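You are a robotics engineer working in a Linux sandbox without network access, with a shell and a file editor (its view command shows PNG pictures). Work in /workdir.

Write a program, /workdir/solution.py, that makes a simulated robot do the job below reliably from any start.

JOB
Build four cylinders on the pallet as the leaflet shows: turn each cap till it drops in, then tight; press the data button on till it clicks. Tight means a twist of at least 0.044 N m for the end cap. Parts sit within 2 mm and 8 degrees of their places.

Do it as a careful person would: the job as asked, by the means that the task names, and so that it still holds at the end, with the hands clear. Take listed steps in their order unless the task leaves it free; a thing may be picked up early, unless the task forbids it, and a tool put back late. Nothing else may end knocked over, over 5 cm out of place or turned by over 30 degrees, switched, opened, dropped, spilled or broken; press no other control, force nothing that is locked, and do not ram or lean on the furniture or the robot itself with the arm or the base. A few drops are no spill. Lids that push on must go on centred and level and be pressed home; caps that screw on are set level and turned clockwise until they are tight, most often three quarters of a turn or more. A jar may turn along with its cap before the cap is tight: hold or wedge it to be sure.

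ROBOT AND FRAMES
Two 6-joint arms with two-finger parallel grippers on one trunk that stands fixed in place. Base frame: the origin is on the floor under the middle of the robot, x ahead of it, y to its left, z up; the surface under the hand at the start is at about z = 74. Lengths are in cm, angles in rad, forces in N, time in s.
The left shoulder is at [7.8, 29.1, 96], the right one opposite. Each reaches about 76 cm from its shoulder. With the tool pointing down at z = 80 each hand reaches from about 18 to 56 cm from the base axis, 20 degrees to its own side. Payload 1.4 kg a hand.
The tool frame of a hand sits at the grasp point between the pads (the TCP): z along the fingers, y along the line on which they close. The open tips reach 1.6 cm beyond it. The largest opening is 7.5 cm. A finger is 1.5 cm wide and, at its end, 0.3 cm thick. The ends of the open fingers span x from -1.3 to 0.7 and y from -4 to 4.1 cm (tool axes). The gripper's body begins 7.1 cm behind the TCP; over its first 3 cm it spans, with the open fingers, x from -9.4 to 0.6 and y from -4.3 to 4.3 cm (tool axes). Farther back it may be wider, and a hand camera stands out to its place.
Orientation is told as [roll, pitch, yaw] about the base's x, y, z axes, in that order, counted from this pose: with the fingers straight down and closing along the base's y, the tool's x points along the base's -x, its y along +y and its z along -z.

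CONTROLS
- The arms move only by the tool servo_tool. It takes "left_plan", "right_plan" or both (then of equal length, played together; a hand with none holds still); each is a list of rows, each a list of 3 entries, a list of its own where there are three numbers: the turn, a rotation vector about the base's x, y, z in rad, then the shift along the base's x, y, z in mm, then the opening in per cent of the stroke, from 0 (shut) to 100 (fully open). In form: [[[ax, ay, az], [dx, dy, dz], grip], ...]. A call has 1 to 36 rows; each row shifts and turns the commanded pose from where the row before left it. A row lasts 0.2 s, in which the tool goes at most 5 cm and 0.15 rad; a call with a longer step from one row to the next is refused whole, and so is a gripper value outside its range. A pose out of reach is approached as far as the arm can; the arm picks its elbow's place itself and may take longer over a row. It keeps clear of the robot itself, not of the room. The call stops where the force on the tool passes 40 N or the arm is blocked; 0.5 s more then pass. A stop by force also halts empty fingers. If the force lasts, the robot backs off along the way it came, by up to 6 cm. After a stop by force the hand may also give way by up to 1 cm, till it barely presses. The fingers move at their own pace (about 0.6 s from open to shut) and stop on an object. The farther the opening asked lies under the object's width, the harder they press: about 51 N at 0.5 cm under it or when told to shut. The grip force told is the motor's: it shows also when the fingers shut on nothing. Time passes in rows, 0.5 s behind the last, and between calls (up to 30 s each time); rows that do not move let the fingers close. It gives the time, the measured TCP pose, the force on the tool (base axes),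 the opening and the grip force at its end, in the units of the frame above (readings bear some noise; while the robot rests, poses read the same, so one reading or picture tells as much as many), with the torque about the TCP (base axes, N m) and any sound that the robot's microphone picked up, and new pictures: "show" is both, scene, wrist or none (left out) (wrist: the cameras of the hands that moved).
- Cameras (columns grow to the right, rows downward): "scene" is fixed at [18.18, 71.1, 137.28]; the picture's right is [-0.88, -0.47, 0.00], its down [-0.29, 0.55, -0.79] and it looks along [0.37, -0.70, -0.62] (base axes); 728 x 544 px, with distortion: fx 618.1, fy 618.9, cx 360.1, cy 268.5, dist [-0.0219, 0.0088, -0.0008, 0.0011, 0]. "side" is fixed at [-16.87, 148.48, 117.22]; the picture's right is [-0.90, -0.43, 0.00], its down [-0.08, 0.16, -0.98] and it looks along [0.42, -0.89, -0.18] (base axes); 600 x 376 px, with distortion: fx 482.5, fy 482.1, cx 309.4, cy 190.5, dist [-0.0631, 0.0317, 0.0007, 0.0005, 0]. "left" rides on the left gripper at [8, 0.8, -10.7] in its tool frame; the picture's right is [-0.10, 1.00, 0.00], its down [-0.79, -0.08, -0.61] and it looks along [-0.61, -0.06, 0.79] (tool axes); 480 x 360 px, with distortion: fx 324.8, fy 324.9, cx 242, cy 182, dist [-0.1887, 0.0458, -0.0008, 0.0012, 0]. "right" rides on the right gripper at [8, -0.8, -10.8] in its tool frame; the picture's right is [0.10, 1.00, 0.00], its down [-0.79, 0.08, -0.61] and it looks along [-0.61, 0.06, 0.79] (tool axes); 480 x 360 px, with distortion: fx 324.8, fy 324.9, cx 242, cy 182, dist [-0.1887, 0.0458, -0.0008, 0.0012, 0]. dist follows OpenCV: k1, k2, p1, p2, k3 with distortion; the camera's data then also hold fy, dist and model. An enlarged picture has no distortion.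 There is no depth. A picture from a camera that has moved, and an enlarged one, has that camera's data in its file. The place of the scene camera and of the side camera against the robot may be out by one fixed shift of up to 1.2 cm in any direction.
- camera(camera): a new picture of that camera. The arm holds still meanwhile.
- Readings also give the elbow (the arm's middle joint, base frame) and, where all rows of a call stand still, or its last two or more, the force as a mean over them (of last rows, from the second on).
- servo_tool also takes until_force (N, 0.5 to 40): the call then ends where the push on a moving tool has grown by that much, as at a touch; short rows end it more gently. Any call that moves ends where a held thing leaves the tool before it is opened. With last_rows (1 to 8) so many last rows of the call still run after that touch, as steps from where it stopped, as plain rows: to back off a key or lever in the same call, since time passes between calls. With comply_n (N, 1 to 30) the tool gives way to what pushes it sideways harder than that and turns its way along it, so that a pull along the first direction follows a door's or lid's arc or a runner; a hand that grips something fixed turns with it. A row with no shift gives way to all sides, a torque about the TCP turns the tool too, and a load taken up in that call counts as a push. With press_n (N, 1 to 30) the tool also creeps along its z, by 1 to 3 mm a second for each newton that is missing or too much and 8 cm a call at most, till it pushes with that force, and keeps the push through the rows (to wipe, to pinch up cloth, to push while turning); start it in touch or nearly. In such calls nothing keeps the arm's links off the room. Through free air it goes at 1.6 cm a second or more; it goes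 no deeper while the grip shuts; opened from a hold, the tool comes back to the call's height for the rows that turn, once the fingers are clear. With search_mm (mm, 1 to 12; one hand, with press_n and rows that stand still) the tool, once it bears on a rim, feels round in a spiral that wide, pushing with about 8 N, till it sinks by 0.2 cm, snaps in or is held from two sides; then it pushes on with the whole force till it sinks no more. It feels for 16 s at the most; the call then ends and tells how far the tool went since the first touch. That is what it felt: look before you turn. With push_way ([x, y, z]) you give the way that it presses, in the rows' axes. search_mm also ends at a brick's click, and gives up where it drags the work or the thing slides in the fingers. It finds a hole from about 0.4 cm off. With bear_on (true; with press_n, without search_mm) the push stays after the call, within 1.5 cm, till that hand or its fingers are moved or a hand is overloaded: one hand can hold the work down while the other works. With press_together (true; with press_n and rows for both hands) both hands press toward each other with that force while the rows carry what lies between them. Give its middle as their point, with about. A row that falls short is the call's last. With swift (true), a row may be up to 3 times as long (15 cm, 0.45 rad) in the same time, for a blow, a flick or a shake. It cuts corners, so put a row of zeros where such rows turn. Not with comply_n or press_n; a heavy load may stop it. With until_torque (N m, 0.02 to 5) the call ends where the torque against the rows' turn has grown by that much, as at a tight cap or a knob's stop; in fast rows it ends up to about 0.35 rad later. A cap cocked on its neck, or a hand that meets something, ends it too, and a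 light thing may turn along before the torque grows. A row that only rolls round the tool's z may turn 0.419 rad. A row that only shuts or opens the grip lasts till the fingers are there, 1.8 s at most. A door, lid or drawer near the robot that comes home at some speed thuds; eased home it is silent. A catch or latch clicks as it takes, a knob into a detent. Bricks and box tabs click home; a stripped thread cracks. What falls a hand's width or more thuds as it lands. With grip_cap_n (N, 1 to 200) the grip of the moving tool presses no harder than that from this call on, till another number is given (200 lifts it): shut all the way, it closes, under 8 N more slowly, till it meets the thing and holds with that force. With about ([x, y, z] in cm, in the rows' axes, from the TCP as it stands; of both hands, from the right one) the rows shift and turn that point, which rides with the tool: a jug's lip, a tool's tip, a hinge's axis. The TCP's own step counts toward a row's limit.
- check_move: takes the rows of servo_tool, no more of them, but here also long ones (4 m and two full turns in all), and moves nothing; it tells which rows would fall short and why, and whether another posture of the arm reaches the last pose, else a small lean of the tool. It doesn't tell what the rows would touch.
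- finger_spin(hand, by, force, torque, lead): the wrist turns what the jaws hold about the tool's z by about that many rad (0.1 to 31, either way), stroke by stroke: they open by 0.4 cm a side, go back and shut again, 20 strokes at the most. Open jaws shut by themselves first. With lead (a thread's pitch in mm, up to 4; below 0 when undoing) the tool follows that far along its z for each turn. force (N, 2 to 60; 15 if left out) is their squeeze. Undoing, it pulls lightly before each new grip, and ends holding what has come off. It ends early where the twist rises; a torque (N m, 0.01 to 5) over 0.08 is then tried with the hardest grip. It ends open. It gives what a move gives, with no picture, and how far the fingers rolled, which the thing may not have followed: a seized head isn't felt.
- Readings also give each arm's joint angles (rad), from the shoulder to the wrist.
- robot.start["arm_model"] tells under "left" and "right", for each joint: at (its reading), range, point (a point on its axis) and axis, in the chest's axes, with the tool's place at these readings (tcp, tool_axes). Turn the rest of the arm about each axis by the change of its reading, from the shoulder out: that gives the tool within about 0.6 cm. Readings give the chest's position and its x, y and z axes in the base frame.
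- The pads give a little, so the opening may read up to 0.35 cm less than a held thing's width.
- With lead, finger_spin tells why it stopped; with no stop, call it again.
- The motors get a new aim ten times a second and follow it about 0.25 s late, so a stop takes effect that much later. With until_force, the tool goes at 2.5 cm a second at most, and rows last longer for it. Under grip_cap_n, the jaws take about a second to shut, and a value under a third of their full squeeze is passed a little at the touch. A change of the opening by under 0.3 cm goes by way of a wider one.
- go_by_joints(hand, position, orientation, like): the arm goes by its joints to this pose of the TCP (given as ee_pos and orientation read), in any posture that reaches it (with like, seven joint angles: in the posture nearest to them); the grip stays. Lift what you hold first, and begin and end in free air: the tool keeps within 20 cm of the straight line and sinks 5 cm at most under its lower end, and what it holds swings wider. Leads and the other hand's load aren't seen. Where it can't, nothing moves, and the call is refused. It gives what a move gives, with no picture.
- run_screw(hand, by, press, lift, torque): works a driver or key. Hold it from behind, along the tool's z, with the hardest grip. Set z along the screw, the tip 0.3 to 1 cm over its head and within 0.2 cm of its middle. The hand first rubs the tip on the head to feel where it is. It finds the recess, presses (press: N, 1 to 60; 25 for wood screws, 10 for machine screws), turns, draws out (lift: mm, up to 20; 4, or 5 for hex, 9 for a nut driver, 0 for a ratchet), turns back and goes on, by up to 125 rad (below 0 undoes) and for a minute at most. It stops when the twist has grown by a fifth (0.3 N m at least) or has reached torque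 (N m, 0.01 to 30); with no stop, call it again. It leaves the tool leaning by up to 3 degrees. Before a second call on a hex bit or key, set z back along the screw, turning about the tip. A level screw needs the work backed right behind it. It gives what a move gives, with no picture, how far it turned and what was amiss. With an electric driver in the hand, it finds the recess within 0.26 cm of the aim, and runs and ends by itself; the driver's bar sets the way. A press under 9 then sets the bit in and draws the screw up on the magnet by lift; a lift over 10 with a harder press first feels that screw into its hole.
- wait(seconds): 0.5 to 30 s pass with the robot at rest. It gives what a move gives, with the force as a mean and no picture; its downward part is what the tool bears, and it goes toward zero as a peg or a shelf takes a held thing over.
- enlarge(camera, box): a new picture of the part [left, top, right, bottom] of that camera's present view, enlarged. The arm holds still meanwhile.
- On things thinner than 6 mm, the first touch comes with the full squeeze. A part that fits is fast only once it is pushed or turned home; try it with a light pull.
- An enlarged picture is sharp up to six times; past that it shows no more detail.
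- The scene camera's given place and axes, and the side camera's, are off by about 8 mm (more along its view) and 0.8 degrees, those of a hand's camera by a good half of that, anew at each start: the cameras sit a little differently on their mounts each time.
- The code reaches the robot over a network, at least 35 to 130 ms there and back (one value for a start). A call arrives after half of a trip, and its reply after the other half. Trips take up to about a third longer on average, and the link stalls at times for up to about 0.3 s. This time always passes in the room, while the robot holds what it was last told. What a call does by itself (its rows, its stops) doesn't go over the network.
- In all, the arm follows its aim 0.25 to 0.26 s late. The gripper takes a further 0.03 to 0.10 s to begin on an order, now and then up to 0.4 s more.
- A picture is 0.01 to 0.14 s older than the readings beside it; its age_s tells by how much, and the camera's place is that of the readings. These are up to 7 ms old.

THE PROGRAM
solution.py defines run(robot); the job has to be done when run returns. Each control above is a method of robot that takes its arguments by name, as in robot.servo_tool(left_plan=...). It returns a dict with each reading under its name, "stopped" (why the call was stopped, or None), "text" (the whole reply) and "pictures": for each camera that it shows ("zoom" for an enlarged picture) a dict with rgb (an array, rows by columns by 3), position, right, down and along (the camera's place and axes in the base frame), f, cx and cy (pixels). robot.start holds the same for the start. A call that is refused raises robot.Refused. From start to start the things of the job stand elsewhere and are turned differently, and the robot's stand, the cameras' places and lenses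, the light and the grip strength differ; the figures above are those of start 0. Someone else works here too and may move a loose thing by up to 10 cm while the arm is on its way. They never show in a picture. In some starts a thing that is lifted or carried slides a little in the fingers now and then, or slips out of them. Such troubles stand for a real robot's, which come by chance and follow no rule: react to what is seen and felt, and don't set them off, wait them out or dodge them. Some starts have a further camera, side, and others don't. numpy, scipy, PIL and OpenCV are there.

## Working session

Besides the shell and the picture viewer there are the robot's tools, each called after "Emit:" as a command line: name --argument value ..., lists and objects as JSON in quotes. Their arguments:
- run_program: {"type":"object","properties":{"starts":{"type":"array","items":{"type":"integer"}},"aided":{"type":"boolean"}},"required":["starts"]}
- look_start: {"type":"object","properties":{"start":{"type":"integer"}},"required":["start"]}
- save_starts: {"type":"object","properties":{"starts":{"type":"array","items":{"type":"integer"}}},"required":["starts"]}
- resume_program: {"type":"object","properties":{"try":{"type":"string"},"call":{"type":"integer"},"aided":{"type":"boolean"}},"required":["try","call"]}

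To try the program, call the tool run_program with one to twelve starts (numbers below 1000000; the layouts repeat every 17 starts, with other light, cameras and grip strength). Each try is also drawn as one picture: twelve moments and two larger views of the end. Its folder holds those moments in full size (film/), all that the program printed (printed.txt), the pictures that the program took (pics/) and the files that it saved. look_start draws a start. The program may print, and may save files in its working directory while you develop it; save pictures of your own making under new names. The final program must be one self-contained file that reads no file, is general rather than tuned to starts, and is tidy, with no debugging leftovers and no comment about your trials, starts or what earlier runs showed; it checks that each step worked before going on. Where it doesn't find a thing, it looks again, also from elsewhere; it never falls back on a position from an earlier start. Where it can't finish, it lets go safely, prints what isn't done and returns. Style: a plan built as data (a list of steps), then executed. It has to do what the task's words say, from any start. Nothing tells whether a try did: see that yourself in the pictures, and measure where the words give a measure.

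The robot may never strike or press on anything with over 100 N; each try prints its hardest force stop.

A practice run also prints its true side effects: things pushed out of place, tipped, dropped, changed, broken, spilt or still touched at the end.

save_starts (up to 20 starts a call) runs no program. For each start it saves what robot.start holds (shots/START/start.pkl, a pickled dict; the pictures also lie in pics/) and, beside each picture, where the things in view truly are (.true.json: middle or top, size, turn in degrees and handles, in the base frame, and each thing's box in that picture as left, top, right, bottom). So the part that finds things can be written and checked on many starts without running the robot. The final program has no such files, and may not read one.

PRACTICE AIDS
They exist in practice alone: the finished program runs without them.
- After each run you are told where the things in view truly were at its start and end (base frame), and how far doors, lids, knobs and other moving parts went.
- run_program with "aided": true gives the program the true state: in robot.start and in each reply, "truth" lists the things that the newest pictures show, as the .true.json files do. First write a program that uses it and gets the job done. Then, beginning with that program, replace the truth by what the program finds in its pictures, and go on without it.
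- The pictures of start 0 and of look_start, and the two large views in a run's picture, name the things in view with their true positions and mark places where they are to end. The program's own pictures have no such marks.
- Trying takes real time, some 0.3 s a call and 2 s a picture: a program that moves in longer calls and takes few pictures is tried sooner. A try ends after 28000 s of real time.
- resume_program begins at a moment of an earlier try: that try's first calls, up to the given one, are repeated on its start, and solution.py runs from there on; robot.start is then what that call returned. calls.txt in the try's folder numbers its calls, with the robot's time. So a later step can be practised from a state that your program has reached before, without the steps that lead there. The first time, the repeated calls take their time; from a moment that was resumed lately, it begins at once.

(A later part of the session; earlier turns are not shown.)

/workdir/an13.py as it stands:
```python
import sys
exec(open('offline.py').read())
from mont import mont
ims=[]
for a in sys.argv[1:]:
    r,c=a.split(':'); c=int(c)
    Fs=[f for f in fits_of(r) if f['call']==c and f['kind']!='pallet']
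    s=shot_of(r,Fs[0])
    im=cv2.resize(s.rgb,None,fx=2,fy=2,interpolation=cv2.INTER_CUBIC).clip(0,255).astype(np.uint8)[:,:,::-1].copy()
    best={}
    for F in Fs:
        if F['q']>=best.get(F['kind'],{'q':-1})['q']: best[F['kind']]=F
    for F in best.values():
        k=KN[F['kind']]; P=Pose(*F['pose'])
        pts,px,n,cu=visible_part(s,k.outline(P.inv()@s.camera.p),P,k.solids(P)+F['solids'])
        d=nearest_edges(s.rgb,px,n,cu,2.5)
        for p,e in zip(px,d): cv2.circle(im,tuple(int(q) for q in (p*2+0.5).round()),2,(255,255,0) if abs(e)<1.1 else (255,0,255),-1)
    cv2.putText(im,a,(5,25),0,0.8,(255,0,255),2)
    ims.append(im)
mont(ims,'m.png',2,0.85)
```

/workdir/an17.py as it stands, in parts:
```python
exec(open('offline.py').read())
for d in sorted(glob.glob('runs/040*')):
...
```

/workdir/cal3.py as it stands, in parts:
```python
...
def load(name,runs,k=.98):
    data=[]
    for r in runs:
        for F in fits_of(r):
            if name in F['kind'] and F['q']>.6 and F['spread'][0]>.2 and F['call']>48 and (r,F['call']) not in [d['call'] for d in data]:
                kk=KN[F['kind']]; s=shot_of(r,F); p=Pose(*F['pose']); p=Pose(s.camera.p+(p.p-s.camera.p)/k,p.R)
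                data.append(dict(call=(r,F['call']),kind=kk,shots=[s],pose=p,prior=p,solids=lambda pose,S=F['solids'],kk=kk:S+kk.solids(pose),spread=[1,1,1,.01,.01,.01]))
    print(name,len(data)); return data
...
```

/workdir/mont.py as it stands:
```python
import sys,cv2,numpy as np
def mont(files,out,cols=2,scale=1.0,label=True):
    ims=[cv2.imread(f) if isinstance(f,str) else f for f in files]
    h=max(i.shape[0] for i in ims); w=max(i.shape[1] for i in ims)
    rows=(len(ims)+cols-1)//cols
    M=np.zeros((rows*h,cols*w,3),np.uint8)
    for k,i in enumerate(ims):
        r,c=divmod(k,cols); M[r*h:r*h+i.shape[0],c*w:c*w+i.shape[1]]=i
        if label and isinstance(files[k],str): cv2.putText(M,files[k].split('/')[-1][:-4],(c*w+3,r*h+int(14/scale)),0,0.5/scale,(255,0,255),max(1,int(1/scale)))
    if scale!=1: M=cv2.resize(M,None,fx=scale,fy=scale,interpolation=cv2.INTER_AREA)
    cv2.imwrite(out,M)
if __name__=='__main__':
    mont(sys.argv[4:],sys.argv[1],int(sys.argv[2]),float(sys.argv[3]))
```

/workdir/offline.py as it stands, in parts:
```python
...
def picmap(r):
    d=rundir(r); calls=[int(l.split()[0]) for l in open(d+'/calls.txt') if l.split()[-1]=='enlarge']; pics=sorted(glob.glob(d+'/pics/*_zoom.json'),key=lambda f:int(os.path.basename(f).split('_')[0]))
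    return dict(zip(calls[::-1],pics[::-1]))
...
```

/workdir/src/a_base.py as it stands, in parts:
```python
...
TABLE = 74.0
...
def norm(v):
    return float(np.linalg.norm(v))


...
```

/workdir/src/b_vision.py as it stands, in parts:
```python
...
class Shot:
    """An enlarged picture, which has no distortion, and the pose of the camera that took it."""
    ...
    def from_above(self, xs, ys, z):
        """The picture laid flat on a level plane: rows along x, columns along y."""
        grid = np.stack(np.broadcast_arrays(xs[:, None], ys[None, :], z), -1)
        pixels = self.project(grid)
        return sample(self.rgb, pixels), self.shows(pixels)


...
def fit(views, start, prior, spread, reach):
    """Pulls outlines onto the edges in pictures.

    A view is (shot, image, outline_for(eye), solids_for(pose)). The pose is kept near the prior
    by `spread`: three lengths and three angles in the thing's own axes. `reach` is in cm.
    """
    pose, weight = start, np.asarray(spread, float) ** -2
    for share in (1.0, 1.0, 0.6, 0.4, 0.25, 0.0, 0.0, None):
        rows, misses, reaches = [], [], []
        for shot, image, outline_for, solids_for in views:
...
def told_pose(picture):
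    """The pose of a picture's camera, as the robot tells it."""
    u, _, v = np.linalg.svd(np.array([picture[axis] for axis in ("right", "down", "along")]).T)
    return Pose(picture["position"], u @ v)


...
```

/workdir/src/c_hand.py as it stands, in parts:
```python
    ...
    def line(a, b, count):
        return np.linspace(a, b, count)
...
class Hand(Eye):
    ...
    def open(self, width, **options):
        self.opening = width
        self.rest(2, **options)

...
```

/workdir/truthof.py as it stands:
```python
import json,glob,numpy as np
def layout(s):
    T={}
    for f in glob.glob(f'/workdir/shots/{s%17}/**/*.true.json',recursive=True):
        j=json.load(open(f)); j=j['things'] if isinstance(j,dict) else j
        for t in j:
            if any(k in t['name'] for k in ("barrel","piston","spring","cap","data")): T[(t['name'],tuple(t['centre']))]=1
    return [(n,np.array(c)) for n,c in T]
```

```bash
cd /workdir && w(){ awk -F'[][ ]' -v a=$2 -v b=$3 '$2>=a && $2<=b' runs/043_start$1/log.txt | grep -v "fit .* pallet\|level" | cut -c1-200; }; echo 50; w 50 700 735; echo 61; w 61 938 960; echo 48; w 48 316 321
```

```text
50
[700 816s]     r 8 d [-0.3,-0.13,-0.12] w [0.0,0.01,-0.0] -> [58.64,-6.69,76.79] F [7.9,3.1,-0.6] T [-0.08,0.15,0.01] g 5.6 0.1  
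[700 816s] grasp err [0.21,0.32,0.56]
[701 818s]     r 8 d [-0.21,-0.32,-0.36] w [-0.0,0.01,0.0] -> [58.75,-7.1,76.58] F [-4.0,-0.8,2.5] T [-0.1,0.15,-0.04] g 5.62 0.0  
[701 818s] grasp err [0.32,-0.08,0.35]
[702 821s]     r 8 d [-0.32,0.09,-0.15] w [-0.01,0.01,0.01] -> [58.55,-6.89,76.69] F [-4.6,-1.4,2.7] T [-0.01,0.18,-0.02] g 5.6 0.0  
[702 821s] grasp err [0.12,0.12,0.46]
[703 822s]     r 1 d [-0.0,-0.0,-0.3] w [0.0,0.0,0.0] -> [58.7,-6.84,76.53] F [0.6,0.2,2.4] T [-0.02,0.19,0.04] g 5.6 0.0  
[703 822s] grasp err [0.27,0.17,0.29]
[704 824s]     r 8 d [-0.27,-0.17,-0.1] w [-0.0,0.01,-0.0] -> [58.63,-6.89,76.49] F [-9.8,-4.1,2.2] T [0.06,-0.07,0.08] g 5.6 0.1  
[704 824s] grasp err [0.2,0.12,0.26]
[705 825s]     r 1 d [-0.0,-0.0,-0.17] w [-0.0,-0.0,-0.0] -> [58.66,-6.91,76.5] F [-1.3,-1.0,2.9] T [-0.05,0.17,-0.03] g 5.6 0.1  
[705 825s] grasp err [0.23,0.1,0.26]
[706 826s]     r 1 d [-0.0,-0.0,-0.17] w [-0.0,-0.0,-0.0] -> [58.82,-7.04,76.45] F [4.5,1.8,2.0] T [-0.07,0.19,-0.05] g 5.6 0.0  
[706 826s] grasp err [0.39,-0.03,0.21]
[707 826s]     r 1 d [-0.0,-0.0,-0.14] w [-0.0,-0.0,-0.0] -> [58.77,-6.91,76.37] F [-4.1,-1.7,4.1] T [-0.02,0.11,0.02] g 5.6 0.1  
[707 826s] grasp err [0.34,0.1,0.13]
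[708 829s]     r 6 d [0.0,0.0,0.0] w [0.0,0.0,0.0] -> [58.52,-6.97,75.99] F [1.5,0.4,2.6] T [-0.03,0.07,-0.01] g 3.89 28.3 {'grip_cap_n': 30.0} 
[709 830s]     r 3 d [-0.4,-0.5,2.41] w [-0.0,-0.0,-0.0] -> [57.65,-7.53,76.83] F [10.6,3.6,-2.0] T [0.06,-0.09,-0.03] g 3.89 28.0  
[709 830s] PLACE end cap [57.8,-7.7,75.1] 1
[710 830s]   fit 710 end cap [57.54,-7.83,74.86] moved [0.0,0.0,0.0] tilt [1.2,0.5] q 0.0 0
[710 830s]   fit 710 end cap [57.54,-7.83,74.86] moved [0.0,0.0,0.0] tilt [1.2,0.5] q 0.0 0
[710 830s]   fit 710 end cap [57.5,-7.88,74.92] moved [0.0,0.0,0.0] tilt [6.5,7.2] q 0.0 0
[710 830s]   fit 710 end cap [57.59,-7.78,74.8] moved [0.0,0.0,0.0] tilt [-4.2,-6.1] q 0.0 0
[710 830s]   fit 710 end cap [57.47,-7.92,74.99] moved [0.0,0.0,0.0] tilt [11.7,13.8] q 0.0 0
[710 830s]   fit 710 end cap [57.63,-7.71,74.76] moved [0.0,0.0,0.0] tilt [-9.5,-12.7] q 0.0 0
[710 830s]   fit 710 end cap [57.45,-7.96,75.07] moved [0.0,0.0,0.0] tilt [16.6,20.0] q 0.0 0
[710 830s]   fit 710 end cap [57.69,-7.65,74.74] moved [0.0,0.0,0.0] tilt [-14.5,-19.0] q 0.0 0
[710 830s] TROUBLE the end cap is not seen in the fingers
[711 832s]     r 3 d [0.0,0.0,0.0] w [0.0,0.0,0.0] -> [57.68,-7.65,76.77] F [3.0,1.2,-0.7] T [0.03,-0.03,-0.04] g 3.89 27.6  
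[712 834s]     r 8 d [0.02,0.01,4.98] w [-0.0,-0.0,-0.0] -> [56.9,-8.02,81.08] F [1.4,0.4,-1.1] T [0.02,-0.1,-0.03] g 3.89 28.1  
[713 840s]     r 29 d [-29.05,-10.99,18.53] w [-0.13,0.09,-0.45] -> [28.07,-18.87,100.35] F [-1.5,-0.8,-2.0] T [0.05,-0.03,0.03] g 3.89 28.0  
[721 847s]     r 12 d [-5.26,-20.95,-0.87] w [-0.02,0.11,-0.76] -> [22.76,-39.98,99.39] F [1.2,2.0,-0.9] T [-0.14,-0.07,-0.1] g 3.89 27.9  
[722 850s]     l 12 d [5.38,-20.61,-0.57] w [-0.01,-0.1,-0.75] -> [27.61,19.68,99.97] F [-4.1,2.5,-3.9] T [0.01,0.06,-0.05] g 7.51 0.0  
[730 857s]     l 12 d [-5.33,20.51,-0.03] w [0.01,0.11,0.76] -> [22.34,40.17,100.18] F [0.3,-0.4,-0.9] T [0.04,0.01,0.04] g 7.51 0.1  
[733 861s]     r 13 d [14.51,11.02,-18.48] w [0.01,-0.31,0.32] -> [37.31,-28.87,81.4] F [-0.3,-2.5,3.4] T [-0.03,0.11,0.05] g 3.89 28.4  
[734 861s]   fit 734 end cap [37.63,-29.23,79.6] moved [0.02,-0.03,-0.0] tilt [-0.4,-0.5] q 0.88 74
[734 861s] grip [0.27,0.01,1.35] [-0.48,-0.0,-0.88] 3.89
[735 863s]     r 5 d [1.26,-0.06,-4.3] w [-0.01,0.01,-0.0] -> [38.35,-28.88,76.79] F [-2.3,0.3,2.4] T [0.04,0.12,0.01] g 3.89 28.4  
[735 863s] PLACE end cap [38.5,-28.9,75.3] 1
61
[938 1103s]     l 10 d [-2.26,2.08,-4.77] w [0.08,0.1,0.01] -> [34.86,4.41,81.95] F [1.0,-0.4,16.2] T [0.0,0.02,-0.04] g 2.29 0.1  
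[938 1103s] pressed 14.0 [-0.07,0.09,0.07] [1.0, -0.4, 16.2] 
[939 1104s]     l 5 d [0.05,-0.12,-0.11] w [-0.04,0.03,-0.3] -> [34.73,4.18,82.26] F [-0.6,0.4,0.6] T [-0.02,0.0,-0.05] g 2.29 0.0 {'until_torque': np.float64(0.0704)} stopped in row 3 (left hand): th
[939 1104s] turned 1.43 [-0.19,-0.09,0.38] [-0.6, 0.4, 0.6] [-0.02, 0.0, -0.05] barrel 34.4,3.9 z78.7 y169 t0 cap 34.4,3.9 z80.0 y-54 t0 stopped in row 3 (left hand): the torque grew by the amount ask
[940 1105s]     l 5 d [0.02,-0.02,2.47] w [0.0,0.0,0.0] -> [34.65,4.33,83.99] F [0.4,0.6,-0.9] T [-0.07,0.01,0.0] g 2.29 0.1  
[942 1105s]   fit 942 end cap [35.91,3.81,79.5] moved [0.12,-0.02,-0.1] tilt [-0.2,-0.2] q 0.98 82
[942 1105s]   fit 942 end cap [35.91,3.81,79.5] moved [0.12,-0.02,-0.8] tilt [-0.2,-0.1] q 0.98 82
[942 1105s]   fit 942 end cap [35.92,3.81,79.49] moved [-0.02,-0.02,-0.43] tilt [-0.3,-0.1] q 0.98 82
[942 1105s]   fit 942 end cap [35.91,3.81,79.5] moved [0.05,-0.15,-0.42] tilt [-0.2,-0.2] q 0.98 82
[942 1105s]   fit 942 end cap [35.91,3.81,79.51] moved [0.19,-0.15,-0.41] tilt [-0.1,-0.2] q 0.98 82
[942 1105s]   fit 942 end cap [35.9,3.81,79.52] moved [0.26,-0.02,-0.4] tilt [-0.0,-0.1] q 0.96 82
[942 1105s]   fit 942 end cap [35.91,3.81,79.51] moved [0.19,0.11,-0.41] tilt [-0.1,-0.1] q 0.96 82
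[942 1105s]   fit 942 end cap [35.92,3.81,79.5] moved [0.05,0.11,-0.42] tilt [-0.2,-0.1] q 0.98 82
[942 1105s] inspect end cap [0.12,-0.02,-0.1] [-0.17,-0.15] 0.98 82 True barrel 34.4,3.9 z78.7 y169 t0 cap 34.4,3.9 z80.0 y-54 t0
[942 1105s] SNAP 21
[942 1105s] STEP 21 end cap at pocket 2
[943 1112s]     l 21 d [-13.11,34.89,15.51] w [-0.02,-0.02,0.45] -> [21.67,39.11,99.82] F [0.6,-1.4,0.1] T [0.05,-0.01,0.05] g 2.29 0.0  
[944 1116s]     r 14 d [19.92,5.59,-19.0] w [0.01,0.01,0.3] -> [42.84,-33.86,81.3] F [0.7,-0.1,1.7] T [0.03,0.04,0.04] g 5.56 0.0  
[945 1116s]   fit 945 end cap [43.64,-33.77,73.81] moved [0.25,0.08,-0.19] tilt [-2.6,1.0] q 0.7 82
[945 1116s]   fit 945 end cap [43.67,-33.76,73.78] moved [0.03,0.0,-0.03] tilt [-2.9,1.0] q 0.71 82
[945 1116s]   fit 945 end cap [43.08,-33.82,74.83] moved [0.1,0.03,0.08] tilt [-4.3,0.3] q 0.56 80
[945 1116s]   fit 945 end cap [43.83,-33.74,73.64] moved [-0.53,-0.07,0.84] tilt [0.3,1.5] q 0.96 82
[946 1117s]     r 4 d [0.67,0.6,-4.41] w [-0.03,0.01,0.0] -> [43.32,-33.13,76.87] F [-1.1,-0.3,2.0] T [0.03,0.08,0.05] g 5.56 0.1  
[947 1117s]   fit 947 end cap [43.8,-33.52,74.06] moved [-0.07,0.02,0.06] tilt [0.3,0.1] q 0.96 82
[948 1118s]     r 2 d [0.23,-0.1,-1.05] w [-0.01,0.0,-0.0] -> [43.32,-33.17,76.4] F [-6.1,0.5,6.9] T [-0.23,-0.65,-0.04] g 5.55 0.0  
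[948 1118s] grasp err [-0.25,0.06,0.62]
[949 1120s]     r 7 d [0.25,-0.05,-0.41] w [0.01,-0.01,0.01] -> [43.39,-33.36,76.49] F [-5.3,1.6,8.7] T [-0.28,-0.59,-0.14] g 5.55 0.0  
[949 1120s] grasp err [-0.18,-0.14,0.71]
[950 1121s]     r 2 d [-0.0,0.0,-0.45] w [-0.0,-0.0,-0.0] -> [43.4,-33.35,76.45] F [-7.1,1.8,11.0] T [-0.46,-0.79,-0.1] g 5.54 0.1  
[950 1121s] grasp err [-0.17,-0.12,0.67]
[951 1122s]     r 2 d [-0.0,0.0,-0.43] w [-0.0,-0.0,-0.0] -> [43.38,-33.32,76.41] F [-6.6,2.8,14.4] T [-0.51,-0.94,-0.16] g 5.54 0.2  
[951 1122s] grasp err [-0.19,-0.09,0.63]
[952 1123s]     r 2 d [-0.0,0.0,-0.4] w [-0.0,-0.0,-0.0] -> [43.39,-33.33,76.38] F [-8.1,2.6,14.6] T [-0.59,-1.09,-0.15] g 5.54 0.0  
[952 1123s] grasp err [-0.18,-0.1,0.6]
[953 1124s]     r 2 d [-0.0,0.0,-0.38] w [-0.0,-0.0,-0.0] -> [43.39,-33.36,76.34] F [-9.7,2.8,16.9] T [-0.6,-1.22,-0.2] g 5.54 0.0  
[953 1124s] grasp err [-0.18,-0.13,0.56]
[954 1125s]     r 2 d [-0.0,0.0,-0.36] w [-0.0,-0.0,-0.0] -> [43.39,-33.36,76.31] F [-10.0,2.7,19.9] T [-0.67,-1.44,-0.19] g 5.54 0.0  
[954 1125s] grasp err [-0.18,-0.13,0.53]
[955 1126s]     r 2 d [-0.0,0.0,-0.34] w [-0.0,-0.0,-0.0] -> [43.39,-33.37,76.29] F [-12.5,3.8,21.4] T [-0.78,-1.54,-0.19] g 5.52 0.0  
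[955 1126s] grasp err [-0.18,-0.14,0.51]
[956 1127s]     r 2 d [-0.0,0.0,-0.32] w [-0.0,-0.0,-0.0] -> [43.39,-33.38,76.24] F [-13.3,4.5,25.4] T [-0.85,-1.72,-0.23] g 5.52 0.2  
[956 1127s] grasp err [-0.18,-0.15,0.45]
[957 1128s]     r 1 d [-0.0,0.0,-0.29] w [-0.0,-0.0,-0.0] -> [43.39,-33.38,76.24] F [-13.9,3.5,25.8] T [-0.93,-1.75,-0.19] g 5.52 0.1  
[957 1128s] grasp err [-0.18,-0.15,0.45]
[958 1129s]     r 1 d [-0.0,0.0,-0.29] w [-0.0,-0.0,-0.0] -> [43.4,-33.39,76.19] F [-13.6,4.3,27.9] T [-0.94,-1.8,-0.25] g 5.52 0.0  
[958 1129s] TROUBLE the fingers did not get round the end cap
[959 1130s]     r 3 d [0.0,0.0,0.0] w [0.0,0.0,0.0] -> [43.36,-33.14,76.15] F [-12.4,5.7,27.0] T [-1.15,-1.83,-0.23] g 6.46 0.1  
[960 1132s]     r 8 d [0.02,-0.0,4.93] w [0.0,0.0,-0.0] -> [43.33,-33.1,76.55] F [1.3,2.7,-0.3] T [-0.14,-0.11,-0.13] g 6.53 0.1  
48
[316 273s]   fit 316 large piston [53.44,27.04,77.82] moved [-0.03,-0.02,0.1] tilt [-1.4,-0.2] q 0.95 37
[316 273s]   fit 316 large piston [53.42,27.04,77.83] moved [-0.05,-0.02,-0.59] tilt [-1.4,-0.2] q 0.95 38
[316 273s]   fit 316 large piston [53.45,27.03,78.65] moved [-0.02,-0.03,-0.47] tilt [-2.8,0.1] q 0.6 48
[316 273s]   fit 316 large piston [53.43,27.04,79.61] moved [-0.04,-0.02,-0.21] tilt [3.7,-0.9] q 0.33 81
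[316 273s] inspect large piston [-0.05,-0.02,0.11] [-1.42,-0.16] 0.95 38 False barrel 53.8,27.3 z78.7 y-68 t0
[316 273s] SNAP 8
[316 273s] STEP 8 small piston at pocket 3
[317 280s]     l 13 d [-10.76,23.18,-2.11] w [0.01,0.17,0.57] -> [43.21,50.13,82.89] F [1.8,1.1,1.6] T [-0.09,0.09,-0.07] g 2.47 0.1  
[318 280s]   fit 318 small piston [43.09,49.66,74.36] moved [0.09,-0.57,0.36] tilt [0.6,1.8] q 0.24 76
[320 280s]   fit 320 small piston [43.01,50.07,74.33] moved [-0.0,-0.16,0.33] tilt [0.5,0.3] q 0.21 76
[321 280s] TROUBLE the small piston is not where it was seen
```

```bash
cd /workdir && python3 an13.py 043_start50:707 043_start50:710 043_start55:371 043_start48:319 2>&1 | tail -3; grep -n "fit .* small piston" runs/043_start55/log.txt | awk -F'[][ ]' '$2>=366 && $2<=376' | head
```

```text
    s=shot_of(r,Fs[0])
                ~~^^^
IndexError: list index out of range
699:[368 355s]   fit 368 small piston [36.41,27.37,73.86] moved [0.36,-0.05,-0.14] tilt [0.2,0.1] q 0.93 76
703:[370 357s]   fit 370 small piston [36.67,27.77,74.36] moved [0.24,0.38,0.36] tilt [0.2,0.2] q 0.14 76
705:[372 358s]   fit 372 small piston [37.0,27.46,74.43] moved [0.47,0.46,0.43] tilt [0.4,0.6] q 0.09 76
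706:[374 358s]   fit 374 small piston [29.19,21.3,73.88] moved [-0.21,0.36,-0.12] tilt [-0.4,1.6] q 0.6 55
707:[374 358s]   fit 374 small piston [29.15,21.31,73.93] moved [-0.04,0.01,0.05] tilt [0.3,2.2] q 0.57 56
708:[374 358s]   fit 374 small piston [28.91,21.77,74.63] moved [0.02,-0.06,-0.28] tilt [-1.4,0.0] q 0.51 53
709:[374 358s]   fit 374 small piston [29.47,20.68,72.84] moved [-0.02,-0.09,-0.0] tilt [1.5,1.6] q 0.53 55
```

```bash
cd /workdir && cat > pv.py <<'EOF'
import sys
exec(open('offline.py').read())
from mont import mont
ims=[]
for a in sys.argv[1:]:
    r,c=a.split(':'); pm=picmap(r); c=min(pm,key=lambda k:abs(k-int(c)))
    im=cv2.imread(pm[c][:-4]+'png'); im=cv2.resize(im,(800,600),interpolation=cv2.INTER_CUBIC)
    cv2.putText(im,f'{r}:{c}',(5,25),0,0.8,(255,0,255),2); ims.append(im)
mont(ims,'m.png',2,1.0)
EOF
grep -n "enlarge" runs/043_start61/calls.txt | awk '$1+0>940' | head -8;  awk -F'[][ ]' '$2>=960 && $2<=990' runs/043_start61/log.txt | grep -v "fit .* pallet\|level" | cut -c1-170 | head -24; python3 pv.py 043_start61:945 043_start61:947 043_start61:962 043_start55:374
```

```text
941:941 1105.4 s enlarge
942:942 1105.5 s enlarge
945:945 1115.8 s enlarge
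947:947 1117.4 s enlarge
962:962 1136.7 s enlarge
963:963 1136.8 s enlarge
964:964 1137.1 s enlarge
965:965 1137.5 s enlarge
[960 1132s]     r 8 d [0.02,-0.0,4.93] w [0.0,0.0,-0.0] -> [43.33,-33.1,76.55] F [1.3,2.7,-0.3] T [-0.14,-0.11,-0.13] g 6.53 0.1  
[961 1137s]     r 19 d [-15.83,13.8,22.74] w [0.04,-0.1,0.45] -> [27.62,-19.47,99.34] F [-0.9,-0.4,-1.7] T [0.03,0.0,0.03] g 7.5 0.0  
[964 1137s]   fit 964 end cap [48.7,-2.6,74.0] moved [0.0,0.0,0.0] tilt [0.0,0.0] q 0.0 0
[965 1137s]   fit 965 end cap [64.46,19.47,73.96] moved [0.06,-0.33,-0.04] tilt [-0.9,-0.5] q 0.17 69
[969 1137s]   fit 969 end cap [44.05,-33.83,73.86] moved [0.25,0.07,-0.14] tilt [-0.2,0.1] q 0.88 82
[969 1137s]   fit 969 end cap [55.62,-41.07,74.35] moved [0.52,-0.17,0.35] tilt [0.8,-0.7] q 0.5 84
[969 1137s]   fit 969 end cap [55.62,-41.1,74.35] moved [0.0,-0.03,-0.0] tilt [1.0,-0.1] q 0.48 84
[969 1137s]   fit 969 end cap [54.91,-40.8,74.94] moved [0.16,-0.08,-0.16] tilt [1.7,-1.1] q 0.5 84
[969 1137s]   fit 969 end cap [56.56,-41.5,73.55] moved [0.07,-0.08,-0.05] tilt [-0.1,0.5] q 0.54 84
[969 1137s]   fit 969 end cap [54.35,-35.69,74.71] moved [-0.35,0.21,0.71] tilt [1.1,0.7] q 0.48 84
[969 1137s]   fit 969 end cap [54.15,-35.63,74.88] moved [-0.2,0.05,0.17] tilt [1.9,1.1] q 0.46 84
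[969 1137s]   fit 969 end cap [53.3,-35.35,75.63] moved [-0.17,0.1,0.13] tilt [2.5,0.5] q 0.49 84
[969 1137s]   fit 969 end cap [54.03,-35.6,74.99] moved [-0.16,-0.01,0.14] tilt [2.2,1.0] q 0.49 84
[970 1145s]     r 15 d [14.37,-13.39,-18.37] w [-0.07,-0.17,-0.81] -> [42.35,-32.92,81.36] F [-0.6,0.5,0.5] T [-0.01,-0.01,0.0] g 5.56 0.0  
[971 1145s]   fit 971 end cap [44.08,-33.89,73.71] moved [0.53,-0.09,-0.29] tilt [-0.0,1.0] q 0.99 81
[972 1146s]     r 4 d [0.59,-0.3,-4.32] w [-0.02,0.01,0.01] -> [42.78,-33.07,77.03] F [-0.5,0.2,1.2] T [0.04,0.07,0.02] g 5.56 0.0  
[973 1146s]   fit 973 end cap [44.04,-33.72,73.93] moved [-0.03,0.03,-0.07] tilt [-0.2,0.2] q 0.93 81
[974 1148s]     r 2 d [0.39,-0.2,-1.13] w [-0.01,-0.01,-0.0] -> [43.12,-33.27,75.97] F [-1.7,0.8,2.6] T [0.03,0.06,-0.03] g 5.56 0.1  
[974 1148s] grasp err [-0.09,-0.02,0.14]
[975 1148s]     r 1 d [-0.0,0.0,-0.09] w [-0.0,-0.0,0.0] -> [43.17,-33.22,75.7] F [-4.5,-0.3,2.3] T [0.02,0.09,0.05] g 5.56 0.1  
[975 1148s] grasp err [-0.04,0.03,-0.14]
[976 1151s]     r 6 d [0.0,0.0,0.0] w [0.0,0.0,0.0] -> [43.26,-33.43,75.75] F [-0.2,0.3,0.4] T [-0.03,0.03,0.02] g 3.87 26.7 {'grip_cap_n': 30.0} 
[977 1152s]     r 3 d [-0.58,0.22,2.37] w [0.0,0.0,-0.0] -> [42.72,-33.25,77.9] F [1.1,0.0,-2.1] T [-0.01,-0.07,0.07] g 3.87 26.5  
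[978 1152s]   fit 978 end cap [43.45,-33.65,76.22] moved [-0.07,-0.12,0.1] tilt [-0.0,0.1] q 0.89 73
```

View /workdir/m.png

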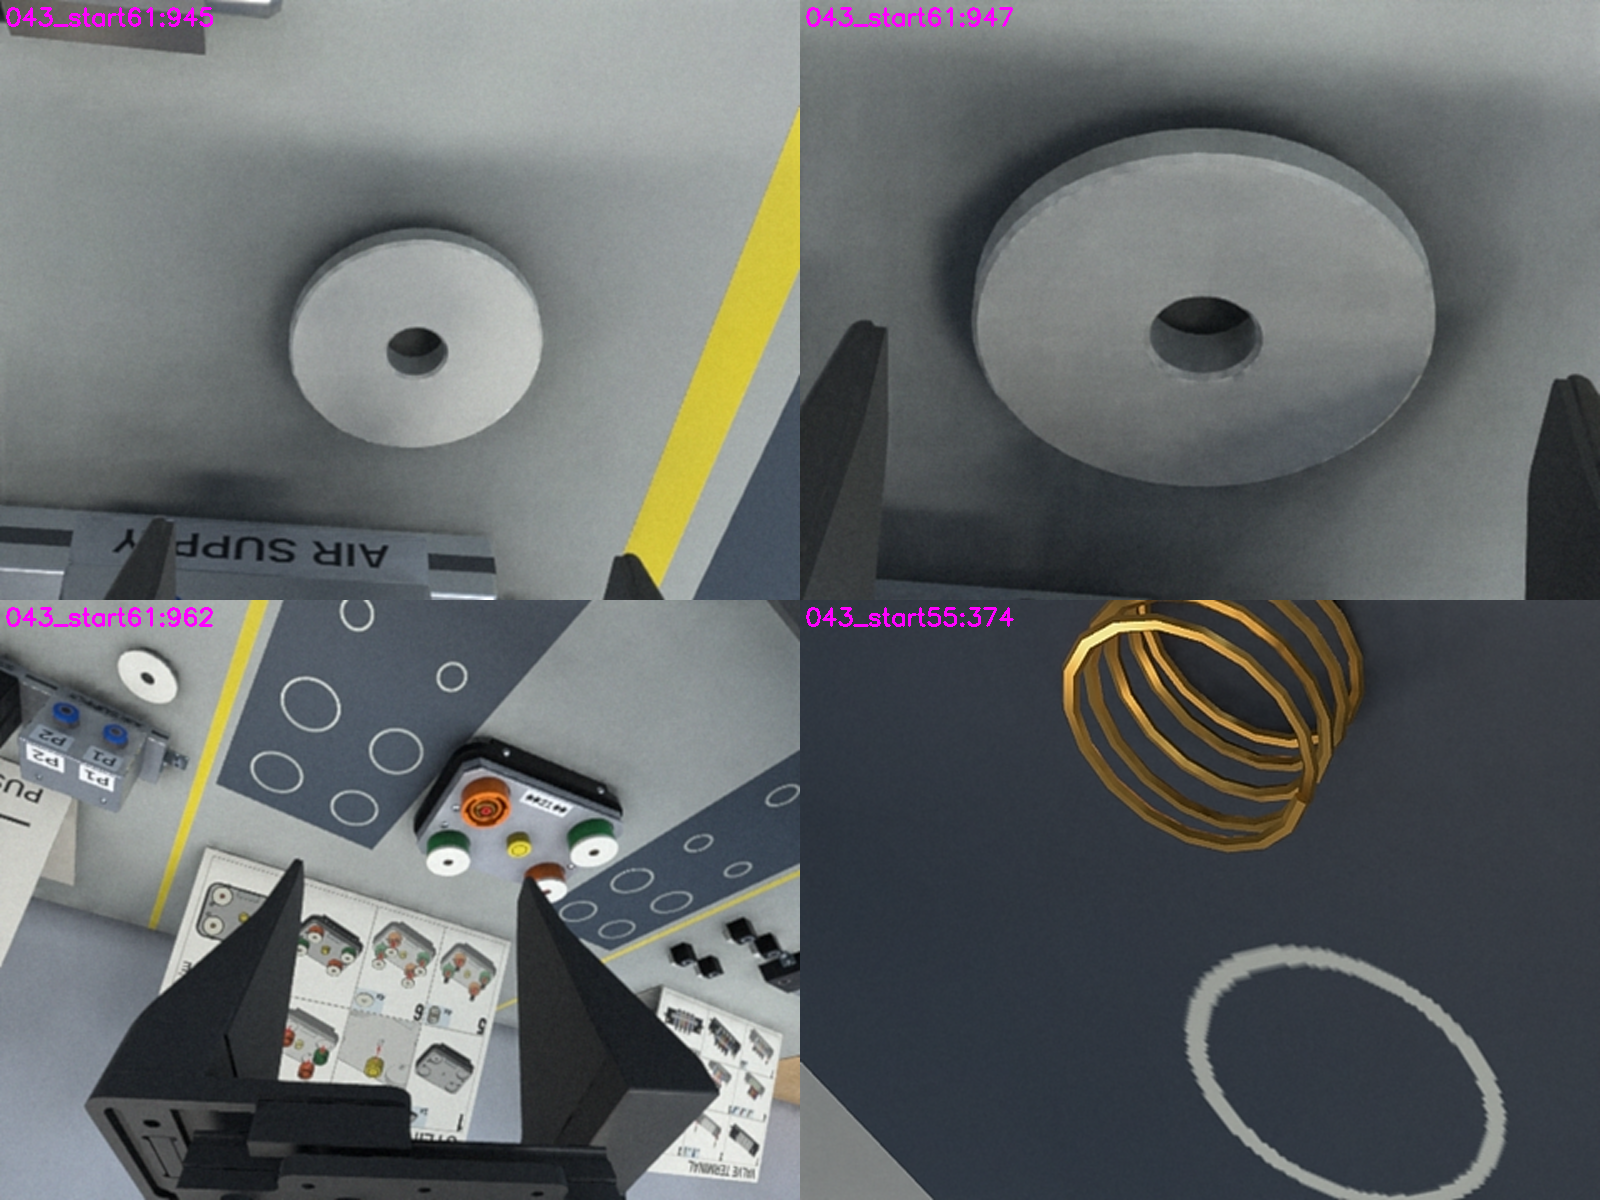

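```bash
cd /workdir && cat > an20.py <<'EOF'
exec(open('offline.py').read())
from mont import mont
from truthof import layout
ims=[]
for s in range(17):
    st=pickle.load(open(f'shots/{s}/start.pkl','rb')); p=st['pictures']['scene']
    T=[json.load(open(f)) for f in glob.glob(f'shots/{s}/**/*scene*.true.json',recursive=True)][0]; T=T['things'] if isinstance(T,dict) else T
    pal=np.array([t['centre'] for t in T if 'pallet' in t['name']][0])
    sh=Shot(p,told_pose(p)); xs=pal[0]+np.arange(35,-30,-0.2); ys=pal[1]+np.arange(55,-55,-0.2)
    im,ok=sh.from_above(xs,ys,TABLE); im=(im*ok[...,None]).astype(np.uint8)[:,:,::-1].copy()
    cv2.putText(im,str(s),(5,25),0,0.8,(255,0,255),2); cv2.line(im,(0,175),(550,175),(255,0,255),1)
    ims.append(im)
mont(ims[:12],'m.png',3,1.0)
EOF
python3 an20.py
```

```text
(no output)
```

View /workdir/m.png

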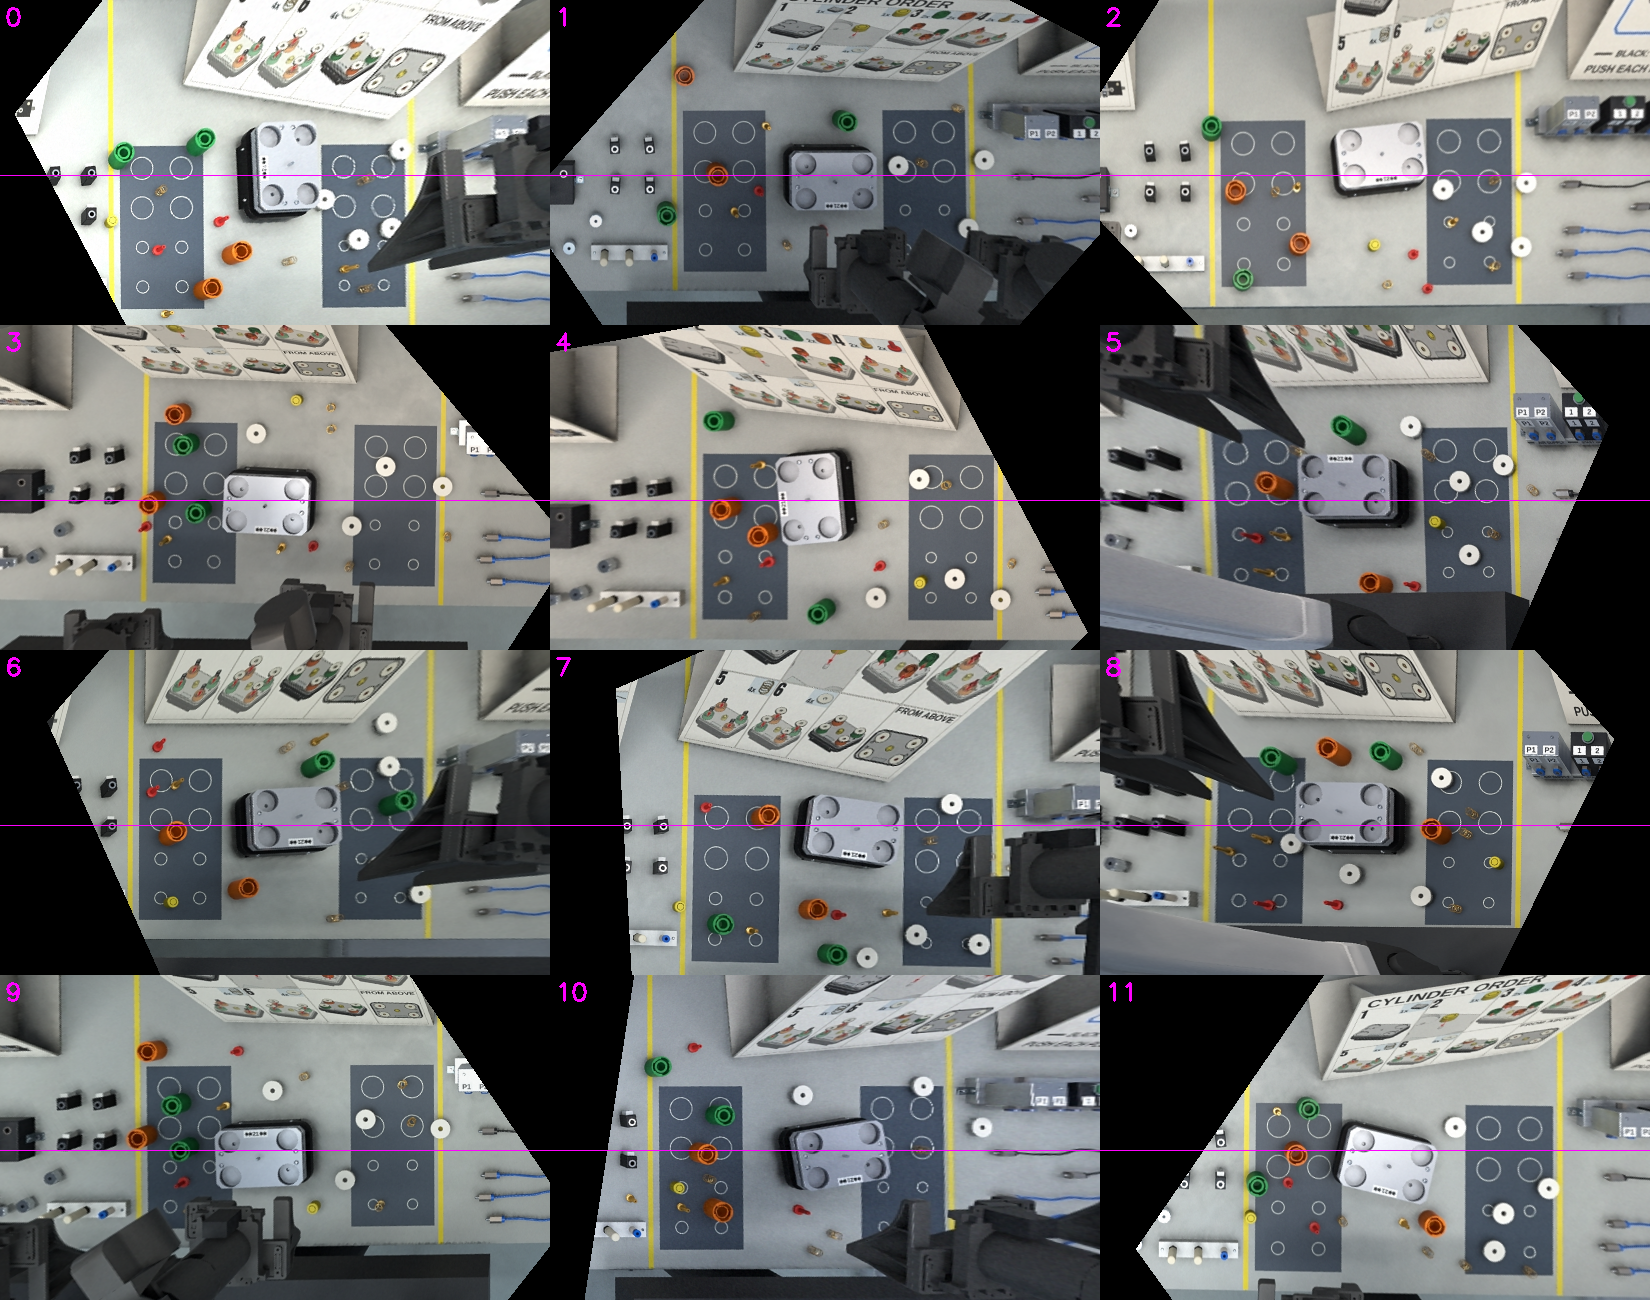

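```bash
cd /workdir && python3 - <<'EOF'
import re,glob,numpy as np
v=[]
for d in sorted(glob.glob('runs/043*')):
    L=open(d+'/log.txt').read().split('\n')
    for a,b in zip(L,L[1:]):
        if 'grasp err' in b:
            m=re.search(r' F (\[.*?\]) T (\[.*?\])',a); e=eval(b.split('grasp err')[1])
            if m: v.append((eval(m[1])[2],e[2],np.linalg.norm(eval(m[2])[:2]),d[9:],b[:6]))
f=np.array([x[0] for x in v]); print(len(f),np.percentile(f,[50,90,99]))
for x in sorted(v,reverse=True)[:32]: print(x)
EOF
awk -F'[][ ]' '$2<=89' runs/043_start48/log.txt | grep -v PLACE | awk '!/ fit / || $0 ~ /q (0\.[789]|1\.0)/' | cut -c1-150 | sed -n '12,70p'
```

```text
849 [0.9   2.    7.836]
(25.8, 0.45, np.float64(1.9817668884104407), 'start61', '[957 1')
(25.4, 0.45, np.float64(1.9185671737002068), 'start61', '[956 1')
(21.4, 0.51, np.float64(1.7262676501632068), 'start61', '[955 1')
(19.9, 0.53, np.float64(1.588238017426859), 'start61', '[954 1')
(16.9, 0.56, np.float64(1.3595587519485872), 'start61', '[953 1')
(14.6, 0.6, np.float64(1.2394353553130555), 'start61', '[952 1')
(14.4, 0.63, np.float64(1.0694391053257777), 'start61', '[951 1')
(11.0, 0.67, np.float64(0.9141662868428261), 'start61', '[950 1')
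(8.7, 0.71, np.float64(0.6530696746902278), 'start61', '[949 1')
(6.9, 0.62, np.float64(0.689492567037528), 'start61', '[948 1')
(4.1, 0.13, np.float64(0.11180339887498948), 'start50', '[707 8')
(3.8, -0.01, np.float64(0.161245154965971), 'start46', '[1323 ')
(3.6, 0.24, np.float64(0.13601470508735444), 'start34', '[165 1')
(3.6, 0.09, np.float64(0.08), 'start53', '[656 7')
(3.5, 0.41, np.float64(0.06324555320336758), 'start34', '[106 7')
(3.5, 0.07, np.float64(0.1063014581273465), 'start41', '[124 1')
(3.4, 0.27, np.float64(0.12041594578792295), 'start55', '[763 7')
(3.4, 0.02, np.float64(0.1044030650891055), 'start55', '[764 7')
(3.3, 0.46, np.float64(0.08944271909999159), 'start34', '[936 1')
(3.3, 0.25, np.float64(0.14142135623730953), 'start46', '[176 1')
(3.3, 0.19, np.float64(0.07615773105863909), 'start39', '[378 3')
(3.3, 0.07, np.float64(0.12369316876852982), 'start34', '[107 7')
(3.2, -0.05, np.float64(0.03605551275463989), 'start53', '[285 2')
(3.1, 0.03, np.float64(0.08544003745317531), 'start48', '[95 58')
(3.1, 0.02, np.float64(0.08544003745317531), 'start66', '[679 6')
(3.0, 0.17, np.float64(0.09433981132056604), 'start61', '[332 3')
(3.0, 0.15, np.float64(0.130384048104053), 'start55', '[569 5')
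(3.0, 0.11, np.float64(0.09219544457292887), 'start34', '[124 9')
(2.9, 0.43, np.float64(0.07211102550927978), 'start53', '[303 3')
(2.9, 0.26, np.float64(0.17720045146669353), 'start50', '[705 8')
(2.9, -0.19, np.float64(0.11), 'start53', '[653 7')
(2.8, 0.16, np.float64(0.1044030650891055), 'start61', '[625 6')
[12 15s]     r 2 d [0.0,0.0,0.0] w [0.0,0.0,0.0] -> [22.22,-39.88,99.93] F [1.0,-0.6,0.7] T [0.01,-0.02,0.0] g 1.98 0.1  
[13 15s] fingers right [0.27,-0.25,-0.43] 0.85
[14 16s]     r 1 d [0.01,-0.06,0.08] w [-0.01,0.0,-0.0] -> [22.17,-39.91,99.98] F [-0.4,-1.2,-0.3] T [-0.01,-0.03,0.02] g 1.98 0.1  
[16 16s]   fit 16 pallet [48.87,19.49,76.79] moved [-0.38,-0.56,-1.36] yaw -1.06 tilt [1.3,0.4] q 1.0 330
[16 16s]   fit 16 pallet [48.87,19.49,76.79] moved [-0.0,-0.0,-0.0] yaw -1.06 tilt [1.3,0.4] q 1.0 330
[16 16s]   fit 16 pallet [48.87,19.49,76.79] moved [-0.0,-0.0,-0.0] yaw -1.06 tilt [1.3,0.4] q 1.0 330
[18 20s]     l 12 d [5.34,-20.34,0.06] w [-0.01,-0.1,-0.75] -> [27.46,19.64,99.75] F [-1.1,0.3,-0.1] T [0.02,0.06,-0.04] g 7.45 0.0  
[20 20s]   fit 20 pallet [52.07,20.38,79.12] moved [-1.05,0.25,0.97] yaw -2.83 tilt [-2.6,1.3] q 0.99 320
[20 20s]   fit 20 pallet [52.07,20.38,79.12] moved [-0.0,0.0,0.0] yaw -2.83 tilt [-2.6,1.3] q 0.99 320
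[20 20s]   fit 20 pallet [52.07,20.38,79.12] moved [0.0,-0.0,0.0] yaw -2.83 tilt [-2.6,1.3] q 0.99 320
[20 20s]   level l q [0.449,-0.232,0.0,1.95,1.127,1.571,0.003] offs [0.0,-0.0,-0.3,3.1,0.0,-0.0] skew [0.04,0.17,-0.01] sag 0.06 P
[21 20s]   fit 21 wide-bore barrel [65.78,8.26,73.9] moved [-0.08,0.01,-0.1] tilt [-1.0,0.3] q 0.91 171
[22 20s]   fit 22 small piston [46.92,8.1,73.73] moved [0.55,-0.31,-0.27] tilt [-0.0,0.1] q 0.96 76
[24 20s]   fit 24 spring [39.0,2.81,74.52] moved [-0.35,0.4,0.52] tilt [-0.2,0.2] q 0.9 240
[30 20s]   fit 21 end cap [50.36,-4.97,74.0] moved [0.11,0.06,0.0] tilt [-0.2,0.3] q 0.92 84
[30 20s]   fit 21 end cap [54.16,6.45,73.8] moved [0.31,-0.01,-0.2] tilt [-0.2,-0.0] q 0.88 84
[32 20s]   fit 32 data button [37.64,24.54,73.93] moved [0.04,-0.03,-0.07] tilt [-0.1,0.2] q 0.98 108
[38 20s]   fit 38 spring [26.94,-8.95,74.5] moved [-0.01,0.19,0.5] tilt [-0.2,0.6] q 0.88 240
[39 20s]   fit 39 spring [31.9,-19.62,74.44] moved [0.06,-0.17,0.32] tilt [-0.3,0.8] q 0.92 240
[42 20s]   fit 42 end cap [33.46,-3.46,73.94] moved [0.11,0.07,-0.06] tilt [-0.1,0.0] q 0.98 84
[47 20s]   fit 47 spring [27.02,-0.52,74.6] moved [-0.18,0.61,0.6] tilt [-0.2,-0.1] q 0.79 240
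[47 20s]   fit 47 spring [27.02,-0.52,74.6] moved [-0.0,0.0,-0.0] tilt [-0.2,-0.0] q 0.79 240
[47 20s]   fit 47 spring [27.02,-0.51,74.6] moved [0.26,-0.71,-0.93] tilt [-0.2,-0.0] q 0.8 240
[47 20s]   fit 47 spring [27.02,-0.52,74.6] moved [-0.26,0.71,0.92] tilt [-0.2,-0.0] q 0.79 240
[51 20s]   fit 51 wide-bore barrel [63.95,26.78,73.76] moved [0.13,-0.05,-0.24] tilt [-0.6,0.3] q 0.91 158
[52 20s]   fit 52 large piston [60.75,40.9,73.59] moved [1.06,0.37,-0.41] tilt [-0.1,0.3] q 0.95 80
[54 20s]   fit 54 narrow-bore barrel [39.4,32.75,74.08] moved [-0.15,-0.14,0.08] tilt [-0.2,0.2] q 0.98 167
[60 38s]     l 12 d [-4.29,20.9,0.03] w [0.02,0.05,0.74] -> [23.26,40.52,99.92] F [0.3,-0.9,-0.1] T [0.03,-0.04,0.03] g 7.45 0.0  
[61 41s]     r 12 d [5.44,20.34,0.02] w [0.01,-0.11,0.74] -> [27.37,-19.88,100.25] F [-1.5,-1.1,-1.5] T [0.02,0.0,0.01] g 7.49 0.2  
[70 41s]   fit 70 spring [41.16,4.02,75.23] moved [-0.69,-0.96,1.23] tilt [-1.1,-2.6] q 0.88 240
[74 41s]   fit 72 end cap [50.28,-19.19,73.58] moved [0.43,0.15,-0.42] tilt [-0.5,-2.3] q 0.92 84
[80 41s]   fit 80 narrow-bore barrel [34.43,34.05,75.84] moved [-1.38,-3.15,1.84] tilt [-0.7,-2.7] q 0.9 92
[81 41s]   fit 81 narrow-bore barrel [41.97,34.6,76.2] moved [-1.04,-2.23,1.07] tilt [-0.7,-2.7] q 0.96 168
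[82 41s]   fit 82 small piston [42.63,49.09,74.51] moved [-0.13,-0.36,0.51] tilt [0.4,0.9] q 0.84 76
[85 50s]     r 12 d [-5.23,-20.1,-0.26] w [-0.01,0.11,-0.75] -> [22.35,-39.38,99.82] F [-0.4,0.3,0.0] T [-0.04,0.02,-0.04] g 7.49 0.1  
[87 50s]   fit 87 pallet [48.87,19.48,78.15] moved [-0.03,0.02,-0.0] yaw -1.05 tilt [0.0,0.0] q 1.0 330
[87 50s]   fit 87 pallet [48.87,19.48,78.15] moved [0.0,0.0,0.0] yaw -1.05 tilt [0.0,0.0] q 1.0 330
[87 50s]   fit 87 pallet [48.87,19.48,78.15] moved [0.0,0.0,0.0] yaw -1.05 tilt [0.0,0.0] q 1.0 330
[89 50s]   fit 89 large piston [58.51,15.65,73.31] moved [-0.19,-0.62,-0.69] tilt [0.0,-0.0] q 0.96 80
[89 50s] pallet [50.05,21.37,78.15] 11.12 [] wid[66.0,8.0] sma[47.0,8.0] spr[39.0,2.0] end[50.0,-5.0] end[54.0,7.0] dat[38.0,25.0] spr[27.0,-9.0] spr[
[89 50s] SNAP 1
[89 50s] STEP 1 data button on the pin
```

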